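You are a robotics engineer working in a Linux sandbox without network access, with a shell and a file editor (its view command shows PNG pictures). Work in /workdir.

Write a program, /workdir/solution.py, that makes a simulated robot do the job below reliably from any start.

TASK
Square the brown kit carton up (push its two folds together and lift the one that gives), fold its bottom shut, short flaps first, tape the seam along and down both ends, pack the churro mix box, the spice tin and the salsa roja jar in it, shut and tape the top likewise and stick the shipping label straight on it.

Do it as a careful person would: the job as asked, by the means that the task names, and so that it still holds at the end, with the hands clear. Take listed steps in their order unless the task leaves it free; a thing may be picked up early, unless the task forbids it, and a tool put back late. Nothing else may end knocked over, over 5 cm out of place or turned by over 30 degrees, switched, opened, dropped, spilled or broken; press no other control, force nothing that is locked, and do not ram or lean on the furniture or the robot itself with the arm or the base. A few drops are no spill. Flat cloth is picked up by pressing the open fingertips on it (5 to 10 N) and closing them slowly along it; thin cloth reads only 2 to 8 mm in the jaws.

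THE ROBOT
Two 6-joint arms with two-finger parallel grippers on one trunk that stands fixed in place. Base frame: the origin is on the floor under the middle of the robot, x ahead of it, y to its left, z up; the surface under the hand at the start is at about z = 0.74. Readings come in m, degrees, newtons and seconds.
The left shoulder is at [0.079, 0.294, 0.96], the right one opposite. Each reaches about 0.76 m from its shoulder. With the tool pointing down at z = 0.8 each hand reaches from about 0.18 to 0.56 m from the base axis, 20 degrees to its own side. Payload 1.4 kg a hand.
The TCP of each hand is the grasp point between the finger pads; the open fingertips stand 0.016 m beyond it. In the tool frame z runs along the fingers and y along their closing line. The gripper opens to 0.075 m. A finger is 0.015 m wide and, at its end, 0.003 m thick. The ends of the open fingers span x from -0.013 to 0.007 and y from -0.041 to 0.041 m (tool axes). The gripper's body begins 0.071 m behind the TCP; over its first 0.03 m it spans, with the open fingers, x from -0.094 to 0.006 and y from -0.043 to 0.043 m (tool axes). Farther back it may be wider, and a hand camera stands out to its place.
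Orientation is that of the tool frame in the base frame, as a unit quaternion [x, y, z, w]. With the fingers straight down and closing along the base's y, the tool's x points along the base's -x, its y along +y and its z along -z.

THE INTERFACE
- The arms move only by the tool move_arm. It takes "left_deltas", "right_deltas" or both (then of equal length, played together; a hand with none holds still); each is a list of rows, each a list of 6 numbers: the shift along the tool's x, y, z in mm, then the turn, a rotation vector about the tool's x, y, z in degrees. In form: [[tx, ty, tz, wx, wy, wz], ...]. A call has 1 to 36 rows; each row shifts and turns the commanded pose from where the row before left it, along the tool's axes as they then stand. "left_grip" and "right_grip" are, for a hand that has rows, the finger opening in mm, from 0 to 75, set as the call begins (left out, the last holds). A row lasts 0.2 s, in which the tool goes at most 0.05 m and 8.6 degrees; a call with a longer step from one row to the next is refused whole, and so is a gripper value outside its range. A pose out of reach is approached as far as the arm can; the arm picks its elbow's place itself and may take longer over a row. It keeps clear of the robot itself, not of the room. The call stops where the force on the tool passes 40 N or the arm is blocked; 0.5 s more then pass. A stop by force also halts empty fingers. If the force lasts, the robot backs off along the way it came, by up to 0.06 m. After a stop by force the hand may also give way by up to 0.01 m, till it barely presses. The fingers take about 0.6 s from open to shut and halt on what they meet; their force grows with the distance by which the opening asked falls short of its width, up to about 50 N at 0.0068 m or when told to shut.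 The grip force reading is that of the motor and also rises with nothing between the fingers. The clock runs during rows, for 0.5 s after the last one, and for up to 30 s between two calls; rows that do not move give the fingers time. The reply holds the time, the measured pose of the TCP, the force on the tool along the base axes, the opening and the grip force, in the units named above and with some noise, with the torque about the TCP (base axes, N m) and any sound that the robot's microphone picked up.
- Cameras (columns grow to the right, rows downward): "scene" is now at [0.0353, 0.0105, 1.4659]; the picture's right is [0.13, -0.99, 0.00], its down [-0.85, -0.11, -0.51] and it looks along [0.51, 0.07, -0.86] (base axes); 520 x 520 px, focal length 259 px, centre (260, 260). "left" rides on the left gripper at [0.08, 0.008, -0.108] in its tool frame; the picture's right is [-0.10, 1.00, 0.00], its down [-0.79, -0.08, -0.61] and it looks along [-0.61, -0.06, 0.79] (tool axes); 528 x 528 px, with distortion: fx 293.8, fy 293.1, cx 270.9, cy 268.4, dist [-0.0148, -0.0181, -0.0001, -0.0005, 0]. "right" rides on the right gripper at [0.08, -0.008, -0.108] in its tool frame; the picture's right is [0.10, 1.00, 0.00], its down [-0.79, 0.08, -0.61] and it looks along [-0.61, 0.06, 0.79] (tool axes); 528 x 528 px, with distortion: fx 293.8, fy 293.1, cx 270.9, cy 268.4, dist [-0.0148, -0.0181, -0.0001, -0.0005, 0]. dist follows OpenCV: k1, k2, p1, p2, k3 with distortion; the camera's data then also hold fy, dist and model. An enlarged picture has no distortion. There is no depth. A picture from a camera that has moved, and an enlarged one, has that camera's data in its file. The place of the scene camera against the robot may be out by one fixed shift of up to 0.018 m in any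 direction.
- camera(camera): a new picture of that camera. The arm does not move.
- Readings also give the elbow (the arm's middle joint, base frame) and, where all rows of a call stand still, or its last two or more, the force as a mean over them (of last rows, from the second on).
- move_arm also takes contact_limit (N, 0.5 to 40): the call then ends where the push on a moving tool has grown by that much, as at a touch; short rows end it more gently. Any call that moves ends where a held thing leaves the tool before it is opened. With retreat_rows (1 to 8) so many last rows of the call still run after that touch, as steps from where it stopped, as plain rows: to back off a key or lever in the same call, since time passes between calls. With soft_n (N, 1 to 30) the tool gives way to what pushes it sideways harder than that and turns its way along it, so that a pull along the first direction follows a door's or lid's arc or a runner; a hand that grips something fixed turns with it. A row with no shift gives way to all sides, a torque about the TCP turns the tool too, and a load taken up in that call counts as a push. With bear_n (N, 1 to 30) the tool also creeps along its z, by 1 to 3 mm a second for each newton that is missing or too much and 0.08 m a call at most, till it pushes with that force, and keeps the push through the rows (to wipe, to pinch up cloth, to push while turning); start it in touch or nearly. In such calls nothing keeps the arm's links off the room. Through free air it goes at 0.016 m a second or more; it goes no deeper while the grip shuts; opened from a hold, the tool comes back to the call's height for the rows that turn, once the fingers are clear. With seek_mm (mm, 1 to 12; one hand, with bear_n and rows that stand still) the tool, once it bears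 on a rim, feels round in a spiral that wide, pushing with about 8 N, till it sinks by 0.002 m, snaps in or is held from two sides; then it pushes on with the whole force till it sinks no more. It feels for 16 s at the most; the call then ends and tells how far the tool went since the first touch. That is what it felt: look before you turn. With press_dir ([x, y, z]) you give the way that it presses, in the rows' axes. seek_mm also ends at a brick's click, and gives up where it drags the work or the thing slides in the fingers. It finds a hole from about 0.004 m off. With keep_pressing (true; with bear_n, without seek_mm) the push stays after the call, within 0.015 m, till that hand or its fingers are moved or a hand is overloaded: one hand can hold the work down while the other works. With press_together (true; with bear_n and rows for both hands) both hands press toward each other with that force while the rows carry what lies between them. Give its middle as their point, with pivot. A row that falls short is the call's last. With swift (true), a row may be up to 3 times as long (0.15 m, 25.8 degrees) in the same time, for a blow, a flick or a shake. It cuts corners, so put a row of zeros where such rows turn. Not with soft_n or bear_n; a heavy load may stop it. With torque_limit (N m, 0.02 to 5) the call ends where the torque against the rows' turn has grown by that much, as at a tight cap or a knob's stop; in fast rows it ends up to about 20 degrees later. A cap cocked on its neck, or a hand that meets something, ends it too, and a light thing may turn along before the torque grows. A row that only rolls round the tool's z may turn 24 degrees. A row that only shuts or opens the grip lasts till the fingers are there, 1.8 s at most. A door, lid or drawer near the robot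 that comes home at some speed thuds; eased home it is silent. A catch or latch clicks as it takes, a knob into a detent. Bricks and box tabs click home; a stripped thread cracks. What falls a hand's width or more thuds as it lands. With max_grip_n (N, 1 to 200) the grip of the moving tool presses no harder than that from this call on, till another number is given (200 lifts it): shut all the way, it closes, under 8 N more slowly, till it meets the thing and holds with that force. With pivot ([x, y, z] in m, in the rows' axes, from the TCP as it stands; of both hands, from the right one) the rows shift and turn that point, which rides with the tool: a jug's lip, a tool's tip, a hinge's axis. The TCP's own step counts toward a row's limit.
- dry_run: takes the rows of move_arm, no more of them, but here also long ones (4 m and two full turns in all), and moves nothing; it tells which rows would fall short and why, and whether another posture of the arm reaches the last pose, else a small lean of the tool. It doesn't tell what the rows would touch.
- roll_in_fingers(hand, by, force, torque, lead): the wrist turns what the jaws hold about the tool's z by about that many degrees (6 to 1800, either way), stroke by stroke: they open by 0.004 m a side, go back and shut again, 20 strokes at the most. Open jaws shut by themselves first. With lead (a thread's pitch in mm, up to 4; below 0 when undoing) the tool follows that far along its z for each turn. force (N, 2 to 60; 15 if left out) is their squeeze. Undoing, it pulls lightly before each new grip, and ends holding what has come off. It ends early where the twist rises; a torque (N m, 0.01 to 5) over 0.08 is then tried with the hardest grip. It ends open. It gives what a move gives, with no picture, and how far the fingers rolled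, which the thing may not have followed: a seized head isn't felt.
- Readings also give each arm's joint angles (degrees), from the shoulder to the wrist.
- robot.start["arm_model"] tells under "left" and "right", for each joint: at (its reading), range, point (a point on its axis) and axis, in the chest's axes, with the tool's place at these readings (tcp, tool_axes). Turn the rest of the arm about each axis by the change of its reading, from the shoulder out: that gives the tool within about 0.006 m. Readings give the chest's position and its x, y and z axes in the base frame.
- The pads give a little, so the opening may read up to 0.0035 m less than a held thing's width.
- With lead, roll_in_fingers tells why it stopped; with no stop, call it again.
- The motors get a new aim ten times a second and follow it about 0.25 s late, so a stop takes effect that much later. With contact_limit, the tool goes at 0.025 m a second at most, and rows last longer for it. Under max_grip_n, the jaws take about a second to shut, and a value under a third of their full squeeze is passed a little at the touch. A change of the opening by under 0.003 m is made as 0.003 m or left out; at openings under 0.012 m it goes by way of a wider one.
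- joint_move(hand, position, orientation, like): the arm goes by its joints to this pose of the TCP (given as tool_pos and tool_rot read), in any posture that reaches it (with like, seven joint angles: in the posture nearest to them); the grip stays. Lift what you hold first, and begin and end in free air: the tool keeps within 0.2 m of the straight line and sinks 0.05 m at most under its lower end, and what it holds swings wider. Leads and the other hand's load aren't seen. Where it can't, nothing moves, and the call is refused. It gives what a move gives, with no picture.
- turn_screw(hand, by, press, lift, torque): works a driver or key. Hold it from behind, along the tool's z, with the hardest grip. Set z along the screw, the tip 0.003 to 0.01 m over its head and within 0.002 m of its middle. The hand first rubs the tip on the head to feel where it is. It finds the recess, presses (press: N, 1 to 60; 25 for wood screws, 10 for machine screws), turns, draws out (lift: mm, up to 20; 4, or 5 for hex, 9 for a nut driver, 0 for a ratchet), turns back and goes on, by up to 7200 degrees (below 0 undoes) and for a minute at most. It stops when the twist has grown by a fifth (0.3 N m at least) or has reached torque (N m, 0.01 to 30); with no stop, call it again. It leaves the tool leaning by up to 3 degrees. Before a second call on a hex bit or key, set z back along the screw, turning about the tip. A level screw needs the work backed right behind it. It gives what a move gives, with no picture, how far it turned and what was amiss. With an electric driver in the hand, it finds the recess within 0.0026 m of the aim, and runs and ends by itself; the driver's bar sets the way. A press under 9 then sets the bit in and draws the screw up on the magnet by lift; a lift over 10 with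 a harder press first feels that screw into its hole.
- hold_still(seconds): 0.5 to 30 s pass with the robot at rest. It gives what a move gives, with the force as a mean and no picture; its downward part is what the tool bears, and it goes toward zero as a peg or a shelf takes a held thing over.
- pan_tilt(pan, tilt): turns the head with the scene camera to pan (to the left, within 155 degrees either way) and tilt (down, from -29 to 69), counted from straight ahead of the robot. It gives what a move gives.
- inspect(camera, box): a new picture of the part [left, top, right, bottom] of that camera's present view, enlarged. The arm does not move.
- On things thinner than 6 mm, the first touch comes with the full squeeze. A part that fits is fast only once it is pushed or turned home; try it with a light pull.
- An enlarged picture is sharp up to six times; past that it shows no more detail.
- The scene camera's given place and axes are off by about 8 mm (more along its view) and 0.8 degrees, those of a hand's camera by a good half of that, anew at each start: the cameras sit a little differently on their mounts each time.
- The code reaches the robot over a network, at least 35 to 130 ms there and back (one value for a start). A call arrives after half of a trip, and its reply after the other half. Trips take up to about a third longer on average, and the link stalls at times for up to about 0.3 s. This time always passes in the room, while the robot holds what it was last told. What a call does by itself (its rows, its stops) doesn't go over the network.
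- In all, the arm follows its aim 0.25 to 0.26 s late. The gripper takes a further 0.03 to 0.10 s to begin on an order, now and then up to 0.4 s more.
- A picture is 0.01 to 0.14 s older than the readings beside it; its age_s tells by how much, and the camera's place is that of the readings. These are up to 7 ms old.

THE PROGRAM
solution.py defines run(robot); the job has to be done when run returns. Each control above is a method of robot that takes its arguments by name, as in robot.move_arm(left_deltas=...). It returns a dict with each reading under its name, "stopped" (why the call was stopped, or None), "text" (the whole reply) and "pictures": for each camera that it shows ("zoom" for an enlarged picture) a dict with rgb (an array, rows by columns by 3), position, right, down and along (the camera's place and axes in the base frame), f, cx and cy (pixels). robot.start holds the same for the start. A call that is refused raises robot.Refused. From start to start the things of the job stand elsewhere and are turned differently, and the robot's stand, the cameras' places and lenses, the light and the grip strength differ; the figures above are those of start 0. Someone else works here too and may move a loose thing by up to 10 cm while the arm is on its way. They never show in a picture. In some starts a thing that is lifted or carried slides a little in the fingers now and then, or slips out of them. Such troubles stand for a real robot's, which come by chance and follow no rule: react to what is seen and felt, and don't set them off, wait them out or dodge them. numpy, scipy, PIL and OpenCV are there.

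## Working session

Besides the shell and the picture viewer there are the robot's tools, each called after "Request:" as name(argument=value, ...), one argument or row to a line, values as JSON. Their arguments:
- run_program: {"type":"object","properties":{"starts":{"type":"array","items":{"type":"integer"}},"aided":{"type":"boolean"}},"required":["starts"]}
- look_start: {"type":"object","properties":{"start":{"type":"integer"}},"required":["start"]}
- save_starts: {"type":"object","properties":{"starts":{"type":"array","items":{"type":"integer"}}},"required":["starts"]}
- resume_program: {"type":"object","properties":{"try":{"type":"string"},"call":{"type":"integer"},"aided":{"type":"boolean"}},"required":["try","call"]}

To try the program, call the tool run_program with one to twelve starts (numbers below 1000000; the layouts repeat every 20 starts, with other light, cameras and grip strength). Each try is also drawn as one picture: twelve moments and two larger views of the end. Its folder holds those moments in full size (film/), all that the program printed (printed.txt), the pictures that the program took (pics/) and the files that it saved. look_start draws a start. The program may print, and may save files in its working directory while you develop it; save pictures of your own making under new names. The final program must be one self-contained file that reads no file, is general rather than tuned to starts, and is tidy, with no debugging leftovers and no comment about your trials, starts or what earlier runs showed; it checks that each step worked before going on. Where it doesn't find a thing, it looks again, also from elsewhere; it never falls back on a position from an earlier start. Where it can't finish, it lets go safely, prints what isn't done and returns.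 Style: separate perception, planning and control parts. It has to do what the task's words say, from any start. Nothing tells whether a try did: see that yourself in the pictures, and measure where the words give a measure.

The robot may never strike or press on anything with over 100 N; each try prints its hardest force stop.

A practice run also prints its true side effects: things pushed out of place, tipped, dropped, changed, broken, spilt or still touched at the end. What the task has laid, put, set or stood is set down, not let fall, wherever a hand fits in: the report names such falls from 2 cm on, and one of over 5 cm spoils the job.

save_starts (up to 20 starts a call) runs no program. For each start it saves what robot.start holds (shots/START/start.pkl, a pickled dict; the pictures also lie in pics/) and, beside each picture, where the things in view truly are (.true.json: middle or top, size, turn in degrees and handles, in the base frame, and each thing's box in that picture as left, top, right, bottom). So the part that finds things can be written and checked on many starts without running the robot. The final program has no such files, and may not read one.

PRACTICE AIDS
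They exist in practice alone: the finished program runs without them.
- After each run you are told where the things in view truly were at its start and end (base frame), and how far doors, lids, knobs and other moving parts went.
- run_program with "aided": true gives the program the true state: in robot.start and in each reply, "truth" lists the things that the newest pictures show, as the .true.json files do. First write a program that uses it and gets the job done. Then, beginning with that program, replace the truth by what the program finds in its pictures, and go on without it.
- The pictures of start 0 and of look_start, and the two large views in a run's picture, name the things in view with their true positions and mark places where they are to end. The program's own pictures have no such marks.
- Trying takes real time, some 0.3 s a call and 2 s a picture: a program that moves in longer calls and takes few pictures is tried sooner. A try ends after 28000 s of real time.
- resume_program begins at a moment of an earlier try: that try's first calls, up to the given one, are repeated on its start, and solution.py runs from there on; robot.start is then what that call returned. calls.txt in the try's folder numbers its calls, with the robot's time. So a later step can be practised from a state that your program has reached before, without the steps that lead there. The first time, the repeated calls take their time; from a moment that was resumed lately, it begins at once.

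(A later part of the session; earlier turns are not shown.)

```bash
cd /workdir; ls -R runs/002_start0; head -60 runs/002_start0/printed.txt | cut -c1-300; cat runs/002_start0/calls.txt
```

```text
runs/002_start0:
calls.txt
film
film.png
pics
printed.txt
solution.py

runs/002_start0/film:
00_0s.png
01_0s.png
02_0s.png
03_3s.png
04_3s.png
05_3s.png
06_3s.png
07_3s.png
08_3s.png
09_4s.png
10_4s.png
11_4s.png

runs/002_start0/pics:
000_left.json
000_left.png
000_right.json
000_right.png
000_scene.json
000_scene.png
003_scene.json
003_scene.png
004_zoom.json
004_zoom.png
005_zoom.json
005_zoom.png
006_zoom.json
006_zoom.png
007_zoom.json
007_zoom.png
008_zoom.json
008_zoom.png
009_zoom.json
009_zoom.png
010_zoom.json
010_zoom.png
011_zoom.json
011_zoom.png
012_zoom.json
012_zoom.png
['Refused', 'start']
clock: 1.8
left_tool_pos: [0.3348, 0.2052, 0.9871]
left_tool_rot: [0.0, 1.0, 0.0, -0.008]
left_contact_force: [0.3, 0.3, -0.5]
left_moment: [-0.01, 0.0, -0.02]
left_gripper_width: 0.075
left_grasp_force: 0.1
left_joint angles: [16.4, 14.0, 0.0, 87.3, 79.5, 89.7, 16.4]
left_elbow: [0.1411, 0.276, 1.216]
right_tool_pos: [0.1999, -0.5525, 0.9995]
right_tool_rot: [0.001, 1.0, -0.003, -0.004]
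right_contact_force: [-1.0, 2.5, -1.2]
right_moment: [-0.05, 0.02, -0.06]
right_gripper_width: 0.075
right_grasp_force: 0.0
right_joint angles: [-53.6, 8.8, 0.0, 90.7, 80.4, 90.6, -53.5]
right_elbow: [0.0961, -0.3491, 1.221]
chest position: [-0.0, 0.0001, 0.9599]
chest axes: [[1.0, -0.0001, 0.0], [0.0001, 1.0, 0.0], [0.0, 0.0, 1.0]]
head pan, tilt: [7.3, 59.3]
clock: 3.3
left_tool_pos: [0.2003, 0.5519, 0.9992]
left_tool_rot: [-0.002, 1.0, 0.004, -0.002]
left_contact_force: [0.2, 0.0, -0.4]
left_moment: [0.06, 0.02, 0.03]
left_gripper_width: 0.075
left_grasp_force: 0.0
left_joint angles: [-53.6, 8.7, 0.0, 90.9, 80.2, 90.4, -53.4]
left_elbow: [0.095, 0.3478, 1.2211]
right_tool_pos: [0.2005, -0.552, 0.9994]
right_tool_rot: [0.0, 1.0, -0.003, -0.004]
right_contact_force: [1.1, 0.5, 0.1]
right_moment: [-0.02, -0.01, -0.01]
right_gripper_width: 0.075
right_grasp_force: 0.0
right_joint angles: [-53.5, 8.8, 0.0, 90.7, 80.4, 90.5, -53.5]
right_elbow: [0.0961, -0.3491, 1.221]
chest position: [0.0001, 0.0001, 0.9599]
chest axes: [[1.0, 0.0001, 0.0], [-0.0001, 1.0, 0.0], [0.0, 0.0, 1.0]]
head pan, tilt: [7.3, 59.3]
taken
dict_keys(['stopped', 'text', 'taken', 'truth', 'pictures'])
3.47 times; it has an f, cx and cy of its own
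{'position': array([0.0353, 0.0105, 1.4659]), 'right': array([ 0.128 , -0.9918,  0.    ]), 'down': array([-0.8531, -0.1101, -0.51  ]), 'along': array([ 0.5058,  0.0653, -0.8602]), 'f': 897.3, 'cx': -17.3, 'cy': 537.3, 'age_s': 0.13, 'rgb': (520, 520, 3)}
5.98 times; it has an f, cx and cy of its own
{'position': array([0.0353, 0.0105, 1.4659]), 'right': array([ 0.128 , -0.9918,  0.    ]), 'down': array([-0.8531, -0.1101, -0.51  ]), 'along': array([ 0.5058,  0.0653, -0.8602]), 'f': 1547.0, 'cx': -29.9, 'cy': 926.4, 'age_s': 0.099, 'rgb': (520, 520, 3)}
5.98 times; it has an f, cx and cy of its own
{'position': array([0.0353, 0.0105, 1.4659]), 'right': array([ 0.1279, -0.9918,  0.    ]), 'down': array([-0.8531, -0.1101, -0.51  ]), 'along': array([ 0.5058,  0.0652, -0.8602]), 'f': 1547.0, 'cx': -448.3, 'cy': 926.4, 'age_s': 0.102, 'rgb': (520, 520, 3)}
5.98 times; it has an f, cx and cy of its own
{'position': array([0.0353, 0.0105, 1.4659]), 'right': array([ 0.1279, -0.9918,  0.    ]), 'down': array([-0.8531, -0.11  , -0.51  ]), 'along': array([ 0.5058,  0.0652, -0.8602]), 'f': 1547.0, 'cx': -29.9, 'cy': 657.5, 'age_s': 0.129, 'rgb': (520, 520, 3)}
5.98 times; it has an f, cx and cy of its own
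{'position': array([0.0353, 0.0105, 1.4659]), 'right': array([ 0.1279, -0.9918,  0.    ]), 'down': array([-0.8531, -0.11  , -0.51  ]), 'along': array([ 0.5058,  0.0652, -0.8602]), 'f': 1547.0, 'cx': -448.3, 'cy': 657.5, 'age_s': 0.122, 'rgb': (520, 520, 3)}
4.73 times; it has an f, cx and cy of its own
{'position': array([0.0353, 0.0105, 1.4659]), 'right': array([ 0.1279, -0.9918,  0.    ]), 'down': array([-0.8531, -0.11  , -0.51  ]), 'along': array([ 0.5058,  0.0652, -0.8602]), 'f': 1223.5, 'cx': -472.7, 'cy': 141.8, 'age_s': 0.115, 'rgb': (520, 520, 3)}
5.98 times; it has an f, cx and cy of its own
{'position': array([0.0353, 0.0105, 1.4659]), 'right': array([ 0.1279, -0.9918,  0.    ]), 'down': array([-0.8531, -0.11  , -0.51  ]), 'along': array([ 0.5058,  0.0652, -0.8602]), 'f': 1547.0, 'cx': 418.4, 'cy': 537.9, 'age_s': 0.118, 'rgb': (520, 520, 3)}
3.25 times; it has an f, cx and cy of its own
{'position': array([0.0353, 0.0105, 1.4659]), 'right': array([ 0.1279, -0.9918,  0.    ]), 'down': array([-0.8531, -0.11  , -0.51  ]), 'along': array([ 0.5058,  0.0652, -0.8602]), 'f': 841.2, 'cx': 48.8, 'cy': 130.0, 'age_s': 0.111, 'rgb': (520, 520, 3)}
3.25 times; it has an f, cx and cy of its own
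1 1.8 s joint_move
2 3.3 s joint_move
3 3.4 s camera
4 3.5 s inspect
5 3.5 s inspect
6 3.6 s inspect
7 3.6 s inspect
8 3.7 s inspect
9 3.8 s inspect
10 3.8 s inspect
11 3.9 s inspect
12 4.0 s inspect
```

View /workdir/runs/002_start0/film.png

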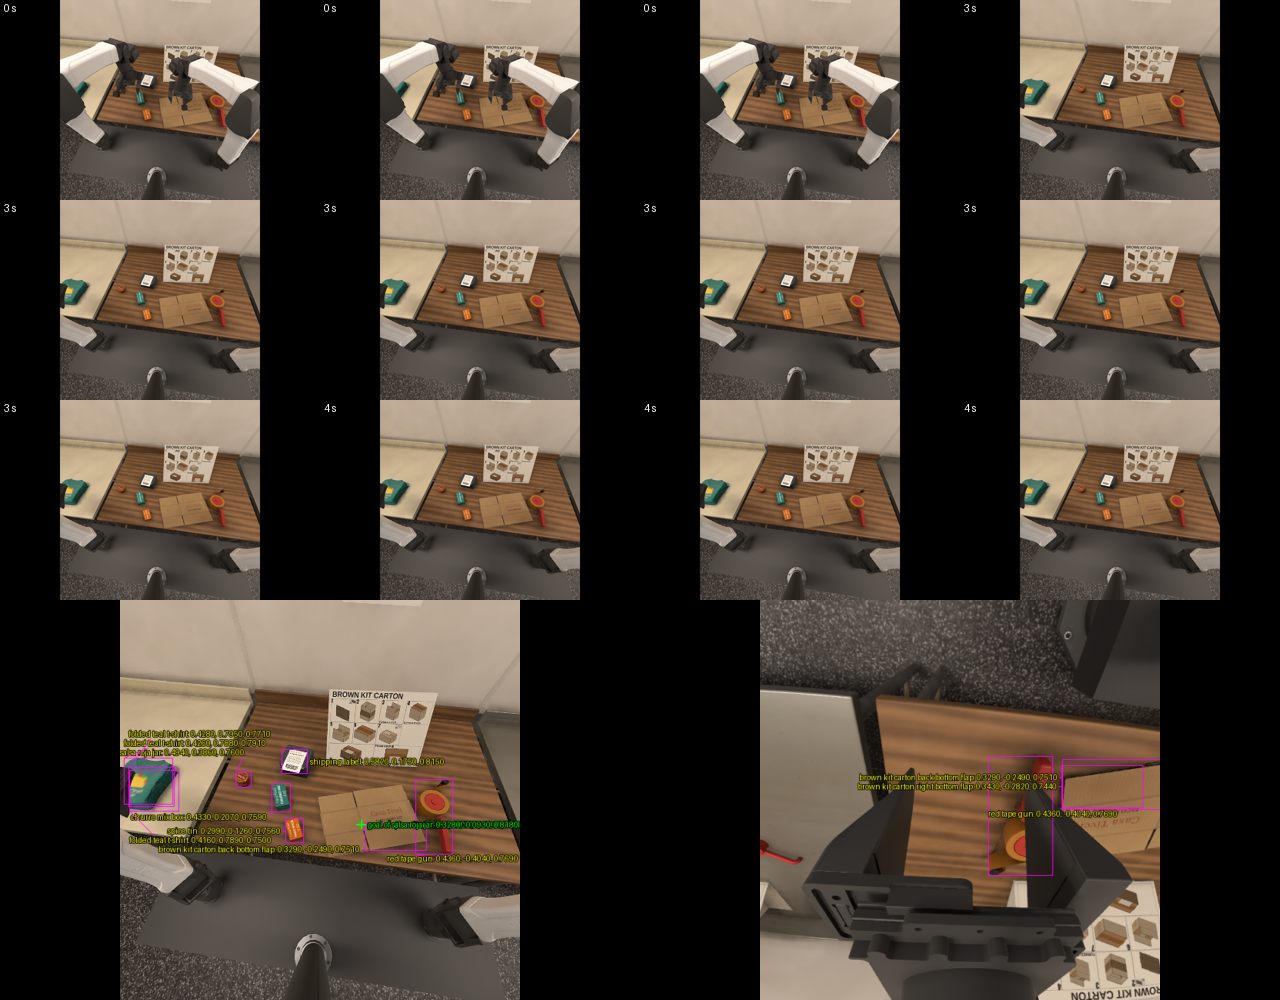

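```bash
cd /workdir; cat > mont.py <<'E'
import sys
from PIL import Image, ImageDraw
def mont(files,out,cols=2,size=None,label=True):
    ims=[Image.open(f).convert('RGB') for f in files]
    if size: ims=[i.resize((size,int(size*i.height/i.width)),Image.LANCZOS) for i in ims]
    w=max(i.width for i in ims);h=max(i.height for i in ims)
    rows=(len(ims)+cols-1)//cols
    M=Image.new('RGB',(w*cols,h*rows))
    for k,i in enumerate(ims):
        if label: ImageDraw.Draw(i).text((3,3),'/'.join(files[k].split('/')[-3::2]),fill=(255,255,0))
        M.paste(i,((k%cols)*w,(k//cols)*h))
    M.save(out)
if __name__=='__main__':
    mont(sys.argv[4:],sys.argv[1],int(sys.argv[2]),int(sys.argv[3]) or None)
E
P=runs/002_start0/pics; python3 mont.py m.png 2 700 $P/005_zoom.png $P/006_zoom.png $P/007_zoom.png $P/008_zoom.png;  python3 mont.py m2.png 2 700 $P/009_zoom.png $P/010_zoom.png $P/011_zoom.png $P/012_zoom.png
```

```text
(no output)
```

View /workdir/m.png

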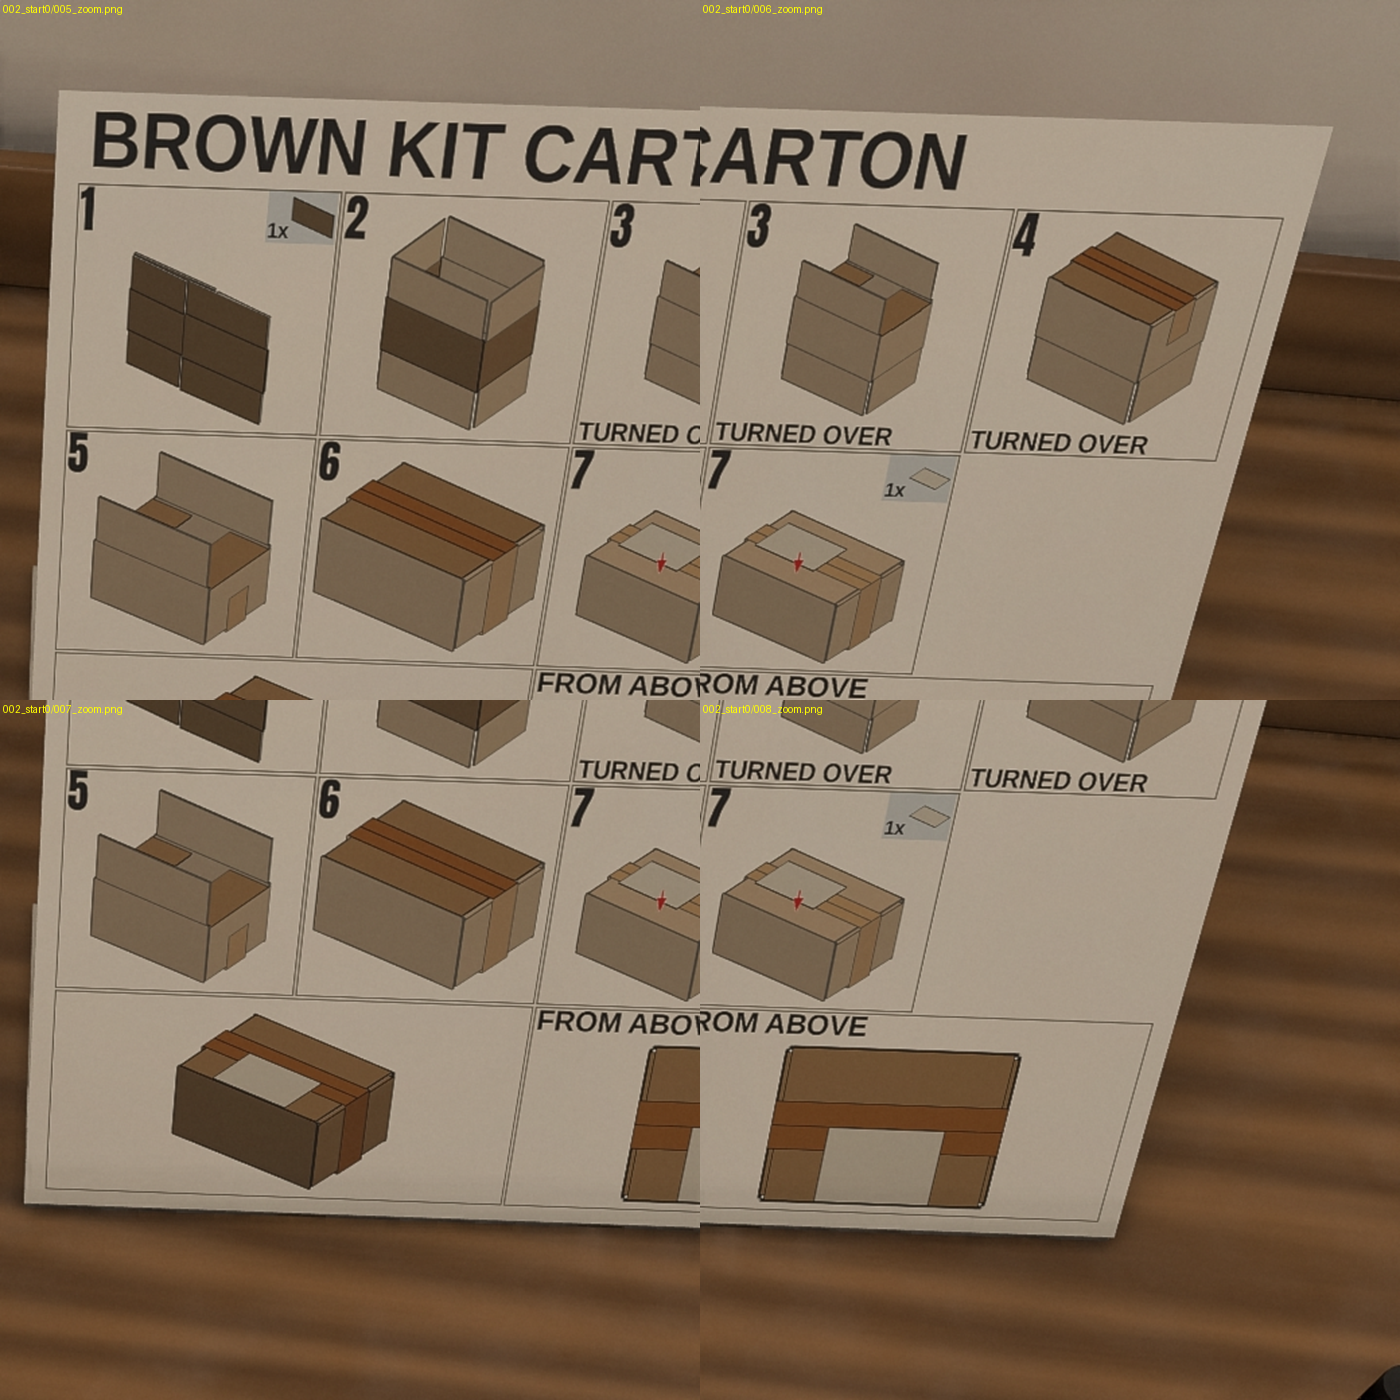

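View /workdir/m2.png

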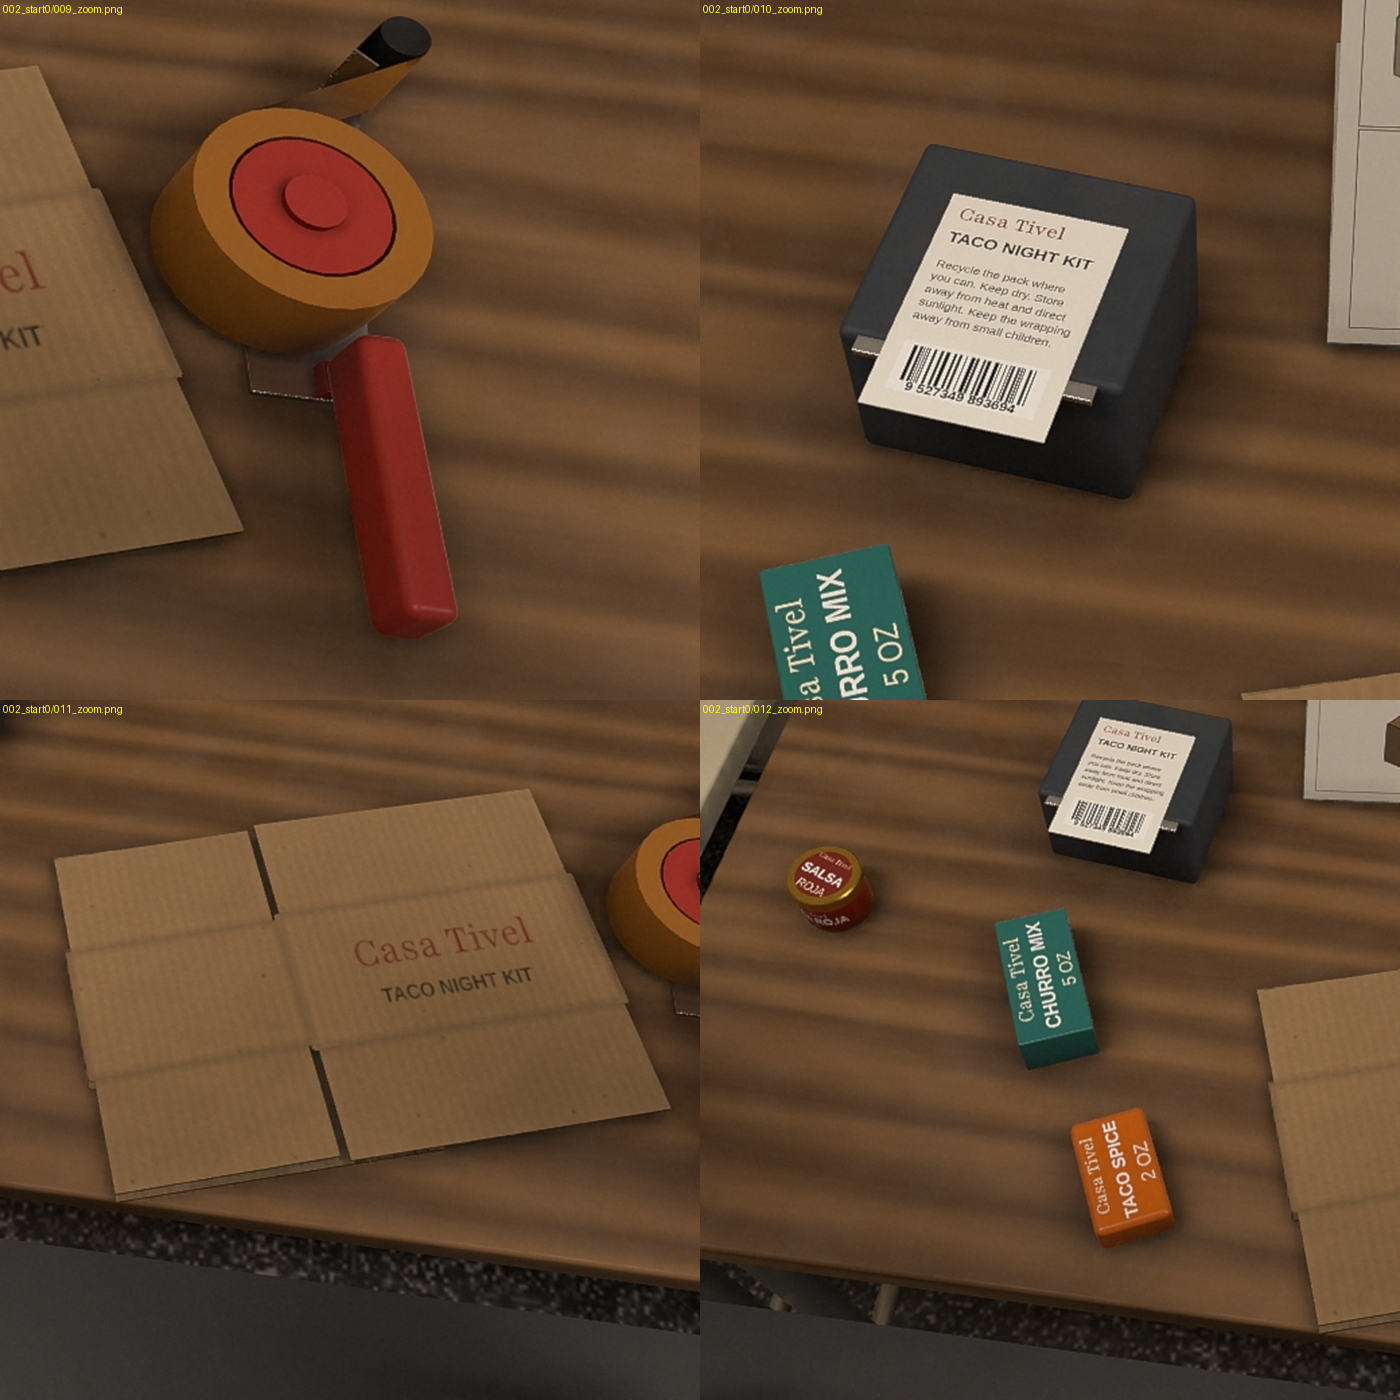

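```bash
mkdir -p /workdir/dev; cd /workdir; cat > dev/k0.py <<'E'
import pickle, numpy as np
from scipy.spatial.transform import Rotation as Rot
np.set_printoptions(precision=4,suppress=True)
# bring the model to the zero configuration to see the link geometry
for st in [0,1,5]:
  s=pickle.load(open(f'shots/{st}/start.pkl','rb'))
  print(s['chest position'],s['chest axes'],s['head pan, tilt'],s['pictures']['scene']['position'],s['pictures']['scene']['f'],s['left_tool_pos'],s['right_tool_pos'])
  for side in ['left','right']:
    m=s['arm_model'][side]
    P=np.array(m['point']);A=np.array(m['axis']);at=np.array(m['at']);tcp=np.array(m['tcp']);R=np.array(m['tool_axes']).T
    tgt=np.array([0,0,0,90,0,90,0.])
    for j in range(7):
        if j==2: continue
        r=Rot.from_rotvec(A[j]/np.linalg.norm(A[j])*np.radians(tgt[j]-at[j]))
        p=P[j].copy()
        for k in range(j+1,7):
            P[k]=p+r.apply(P[k]-p);A[k]=r.apply(A[k])
        tcp=p+r.apply(tcp-p);R=r.as_matrix()@R
    if st==0 or side=='left': print(side);print(np.c_[P,A]);print(tcp);print(R)
E
python3 dev/k0.py; python3 - <<'E'
import pickle
for st in range(20):
  s=pickle.load(open(f'/workdir/shots/{st}/start.pkl','rb'))
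  print(st,s['chest position'],s['head pan, tilt'],s['pictures']['scene']['position'],s['pictures']['scene']['f'],s['left_tool_pos'],s['right_tool_pos'],s['pictures']['left']['f'])
E
python3 mont.py m.png 5 330 $(for i in $(seq 0 19); do echo shots/$i/pics/000_scene.png; done)
```

```text
[0.0001, 0.0001, 0.9599] [[1.0, -0.0002, 0.0], [0.0002, 1.0, 0.0], [0.0, 0.0, 1.0]] [7.3, 59.3] [0.0353 0.0105 1.4659] 258.8 [0.3349, 0.2051, 0.987] [0.3248, -0.0766, 0.9548]
left
[[ 0.06    0.3    -0.0409  0.      0.     -1.    ]
 [ 0.08    0.3     0.      0.0001  1.      0.    ]
 [ 0.08    0.3     0.      0.      0.      0.    ]
 [ 0.08    0.3     0.264   0.0001  1.      0.    ]
 [ 0.325   0.3     0.324   0.0001  1.      0.    ]
 [ 0.3989  0.3     0.3635 -0.0001 -0.      1.    ]
 [ 0.4343  0.3     0.324  -1.      0.     -0.0001]]
[0.5653 0.3    0.28  ]
[[ 0.0001 -0.0001  1.    ]
 [-0.0001  1.     -0.    ]
 [-1.     -0.      0.0001]]
right
[[ 0.06   -0.3    -0.0409  0.      0.      1.    ]
 [ 0.08   -0.3     0.      0.0001  1.      0.    ]
 [ 0.08   -0.3     0.      0.      0.      0.    ]
 [ 0.08   -0.3     0.264   0.0001  1.     -0.    ]
 [ 0.325  -0.3     0.324   0.0001  1.     -0.    ]
 [ 0.399  -0.3     0.3635 -0.0001  0.     -1.    ]
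 [ 0.4343 -0.3     0.324   1.     -0.0002 -0.    ]]
[ 0.5653 -0.3     0.28  ]
[[-0.      0.0002  1.    ]
 [ 0.      1.     -0.0002]
 [-1.      0.     -0.    ]]
[0.0, -0.0, 0.96] [[1.0, -0.0002, 0.0], [0.0002, 1.0, 0.0], [0.0, 0.0, 1.0]] [5.7, 57.6] [0.0382 0.0085 1.4684] 199.8 [0.2723, 0.4467, 0.9801] [0.3051, -0.1358, 0.9756]
left
[[ 0.06    0.3    -0.0409  0.      0.     -1.    ]
 [ 0.08    0.3    -0.     -0.      1.      0.    ]
 [ 0.08    0.3    -0.      0.      0.      0.    ]
 [ 0.08    0.3     0.264  -0.      1.      0.    ]
 [ 0.325   0.3     0.324  -0.      1.      0.    ]
 [ 0.3989  0.3     0.3635 -0.0002 -0.      1.    ]
 [ 0.4343  0.3001  0.324  -1.     -0.0001 -0.0002]]
[0.5653 0.3001 0.2801]
[[ 0.0002 -0.0001  1.    ]
 [-0.      1.      0.0001]
 [-1.     -0.      0.0002]]
0 [0.0001, 0.0001, 0.9599] [7.3, 59.3] [0.0353 0.0105 1.4659] 258.8 [0.3349, 0.2051, 0.987] [0.3248, -0.0766, 0.9548] 293.8
1 [0.0, -0.0, 0.96] [5.7, 57.6] [0.0382 0.0085 1.4684] 199.8 [0.2723, 0.4467, 0.9801] [0.3051, -0.1358, 0.9756] 293.8
2 [0.0002, 0.0001, 0.9601] [-7.3, 59.3] [ 0.0353 -0.0105  1.4659] 216.4 [0.281, 0.4337, 1.0064] [0.302, -0.1422, 0.985] 293.8
3 [0.0002, 0.0001, 0.9601] [-2.8, 62.0] [ 0.0316 -0.0037  1.4621] 200.0 [0.3232, 0.082, 0.9553] [0.3057, -0.1358, 0.9558] 293.8
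4 [-0.0001, 0.0001, 0.96] [8.8, 59.6] [0.0344 0.0125 1.4654] 268.3 [0.2838, 0.5683, 0.9565] [0.2685, -0.0442, 0.9552] 293.8Traceback (most recent call last):
  File "/workdir/dev/k0.py", line 7, in <module>
    print(s['chest position'],s['chest axes'],s['head pan, tilt'],s['pictures']['scene']['position'],s['pictures']['scene']['f'],s['left_tool_pos'],s['right_tool_pos'])
                                              ~^^^^^^^^^^^^^^^^^^
KeyError: 'head pan, tilt'
Traceback (most recent call last):
  File "<stdin>", line 4, in <module>
KeyError: 'head pan, tilt'
```

View /workdir/m.png

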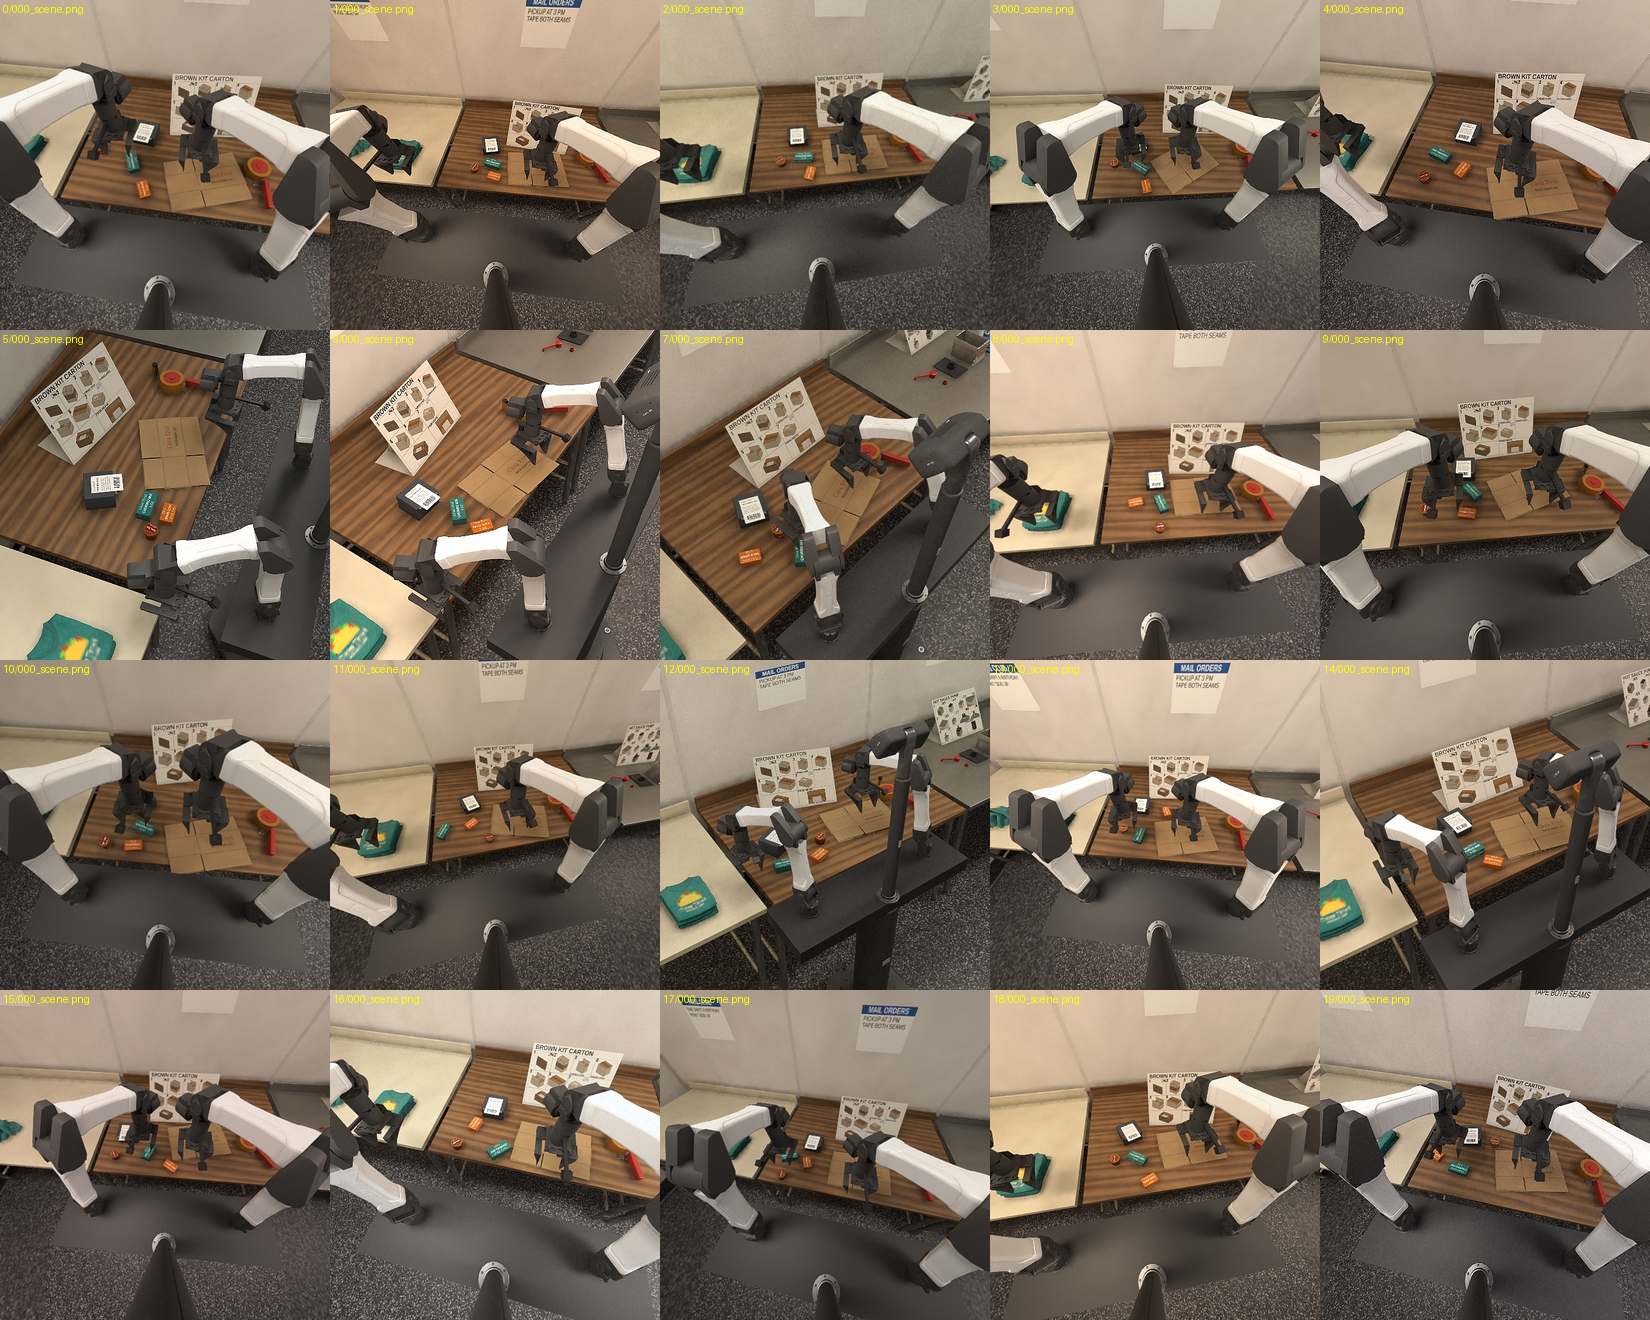

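```bash
cd /workdir; python3 - <<'E'
import pickle
for st in range(20):
  s=pickle.load(open(f'/workdir/shots/{st}/start.pkl','rb'))
  p=s['pictures']
  print(st,s.get('head pan, tilt'),p['scene']['position'],p['scene']['along'].round(2),p['scene']['f'],p['scene']['rgb'].shape,p['scene'].get('dist'),s['left_tool_pos'],s['right_tool_pos'],p['left']['f'],p['left']['cx'],p['right']['f'],p['left']['rgb'].shape)
E
python3 mont.py m.png 5 330 $(for i in 0 1 2 3 4 5 6 7 8 9; do echo shots/$i/pics/000_left.png shots/$i/pics/000_right.png; done)
```

```text
0 [7.3, 59.3] [0.0353 0.0105 1.4659] [ 0.51  0.07 -0.86] 258.8 (520, 520, 3) None [0.3349, 0.2051, 0.987] [0.3248, -0.0766, 0.9548] 293.8 270.9 293.8 (528, 528, 3)
1 [5.7, 57.6] [0.0382 0.0085 1.4684] [ 0.53  0.05 -0.84] 199.8 (520, 520, 3) None [0.2723, 0.4467, 0.9801] [0.3051, -0.1358, 0.9756] 293.8 270.9 293.8 (528, 528, 3)
2 [-7.3, 59.3] [ 0.0353 -0.0105  1.4659] [ 0.51 -0.06 -0.86] 216.4 (520, 520, 3) None [0.281, 0.4337, 1.0064] [0.302, -0.1422, 0.985] 293.8 270.9 293.8 (528, 528, 3)
3 [-2.8, 62.0] [ 0.0316 -0.0037  1.4621] [ 0.47 -0.02 -0.88] 200.0 (520, 520, 3) None [0.3232, 0.082, 0.9553] [0.3057, -0.1358, 0.9558] 293.8 270.9 293.8 (528, 528, 3)
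4 [8.8, 59.6] [0.0344 0.0125 1.4654] [ 0.5   0.08 -0.86] 268.3 (520, 520, 3) None [0.2838, 0.5683, 0.9565] [0.2685, -0.0442, 0.9552] 293.8 270.9 293.8 (528, 528, 3)
5 None [0.182  0.8836 2.139 ] [ 0.19 -0.56 -0.8 ] 714.3 (520, 520, 3) None [0.2907, 0.4184, 0.9537] [0.3237, -0.2639, 0.9907] 293.8 270.9 293.8 (528, 528, 3)
6 None [-0.134   0.8499  2.1375] [ 0.34 -0.54 -0.77] 714.3 (520, 520, 3) None [0.2771, 0.4411, 0.9542] [0.354, -0.2207, 0.955] 293.8 270.9 293.8 (528, 528, 3)
7 None [-0.2899  0.689   2.2606] [ 0.43 -0.44 -0.79] 714.3 (520, 520, 3) None [0.2892, 0.168, 1.0046] [0.3571, -0.1685, 0.9551] 293.8 270.9 293.8 (528, 528, 3)
8 [-4.3, 55.2] [ 0.0419 -0.0066  1.472 ] [ 0.57 -0.04 -0.82] 232.0 (520, 520, 3) None [0.3018, 0.3964, 0.9533] [0.3039, -0.2512, 0.9559] 293.8 270.9 293.8 (528, 528, 3)
9 [-4.9, 56.9] [ 0.0393 -0.0074  1.4694] [ 0.54 -0.05 -0.84] 253.9 (520, 520, 3) None [0.3207, 0.0975, 0.9552] [0.3207, -0.2296, 0.9555] 293.8 270.9 293.8 (528, 528, 3)
10 [4.3, 61.7] [0.0319 0.0059 1.4625] [ 0.47  0.04 -0.88] 246.7 (520, 520, 3) None [0.307, 0.1291, 0.9558] [0.2597, -0.0863, 1.0203] 293.8 270.9 293.8 (528, 528, 3)
11 [-12.2, 57.3] [ 0.0371 -0.0179  1.4688] [ 0.53 -0.11 -0.84] 204.9 (520, 520, 3) None [0.3569, 0.4798, 0.9542] [0.2961, -0.1539, 0.9956] 293.8 270.9 293.8 (528, 528, 3)
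12 None [-0.9268  0.932   2.1864] [ 0.65 -0.45 -0.61] 714.3 (520, 520, 3) None [0.2894, 0.4225, 0.9536] [0.2925, -0.1614, 1.0265] 293.8 270.9 293.8 (528, 528, 3)
13 [4.8, 56.4] [0.04   0.0073 1.4701] [ 0.55  0.05 -0.83] 194.2 (520, 520, 3) None [0.3453, 0.1888, 0.9554] [0.3239, -0.0829, 0.9556] 293.8 270.9 293.8 (528, 528, 3)
14 None [-0.6617  0.6702  2.196 ] [ 0.62 -0.38 -0.69] 714.3 (520, 520, 3) None [0.2879, 0.4236, 1.0036] [0.29, -0.1656, 1.0237] 293.8 270.9 293.8 (528, 528, 3)
15 [4.5, 61.2] [0.0328 0.0062 1.4632] [ 0.48  0.04 -0.88] 211.4 (520, 520, 3) None [0.31, 0.1233, 0.9559] [0.2592, -0.0827, 1.0008] 293.8 270.9 293.8 (528, 528, 3)
16 [13.7, 61.0] [0.031  0.0187 1.4635] [ 0.47  0.11 -0.87] 261.7 (520, 520, 3) None [0.2467, 0.4839, 0.9554] [0.3144, -0.1095, 0.9552] 293.8 270.9 293.8 (528, 528, 3)
17 [11.2, 52.8] [0.0438 0.0177 1.4757] [ 0.59  0.12 -0.8 ] 205.2 (520, 520, 3) None [0.3389, 0.2913, 0.9548] [0.2669, -0.0583, 0.9552] 293.8 270.9 293.8 (528, 528, 3)
18 [-9.9, 57.8] [ 0.0371 -0.0144  1.4681] [ 0.52 -0.09 -0.85] 229.3 (520, 520, 3) None [0.2943, 0.4098, 0.9539] [0.3206, -0.231, 0.986] 293.8 270.9 293.8 (528, 528, 3)
19 [11.9, 57.6] [0.0368 0.0175 1.4685] [ 0.52  0.11 -0.84] 223.2 (520, 520, 3) None [0.3329, 0.2136, 0.9552] [0.3184, -0.1004, 0.9814] 293.8 270.9 293.8 (528, 528, 3)
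```

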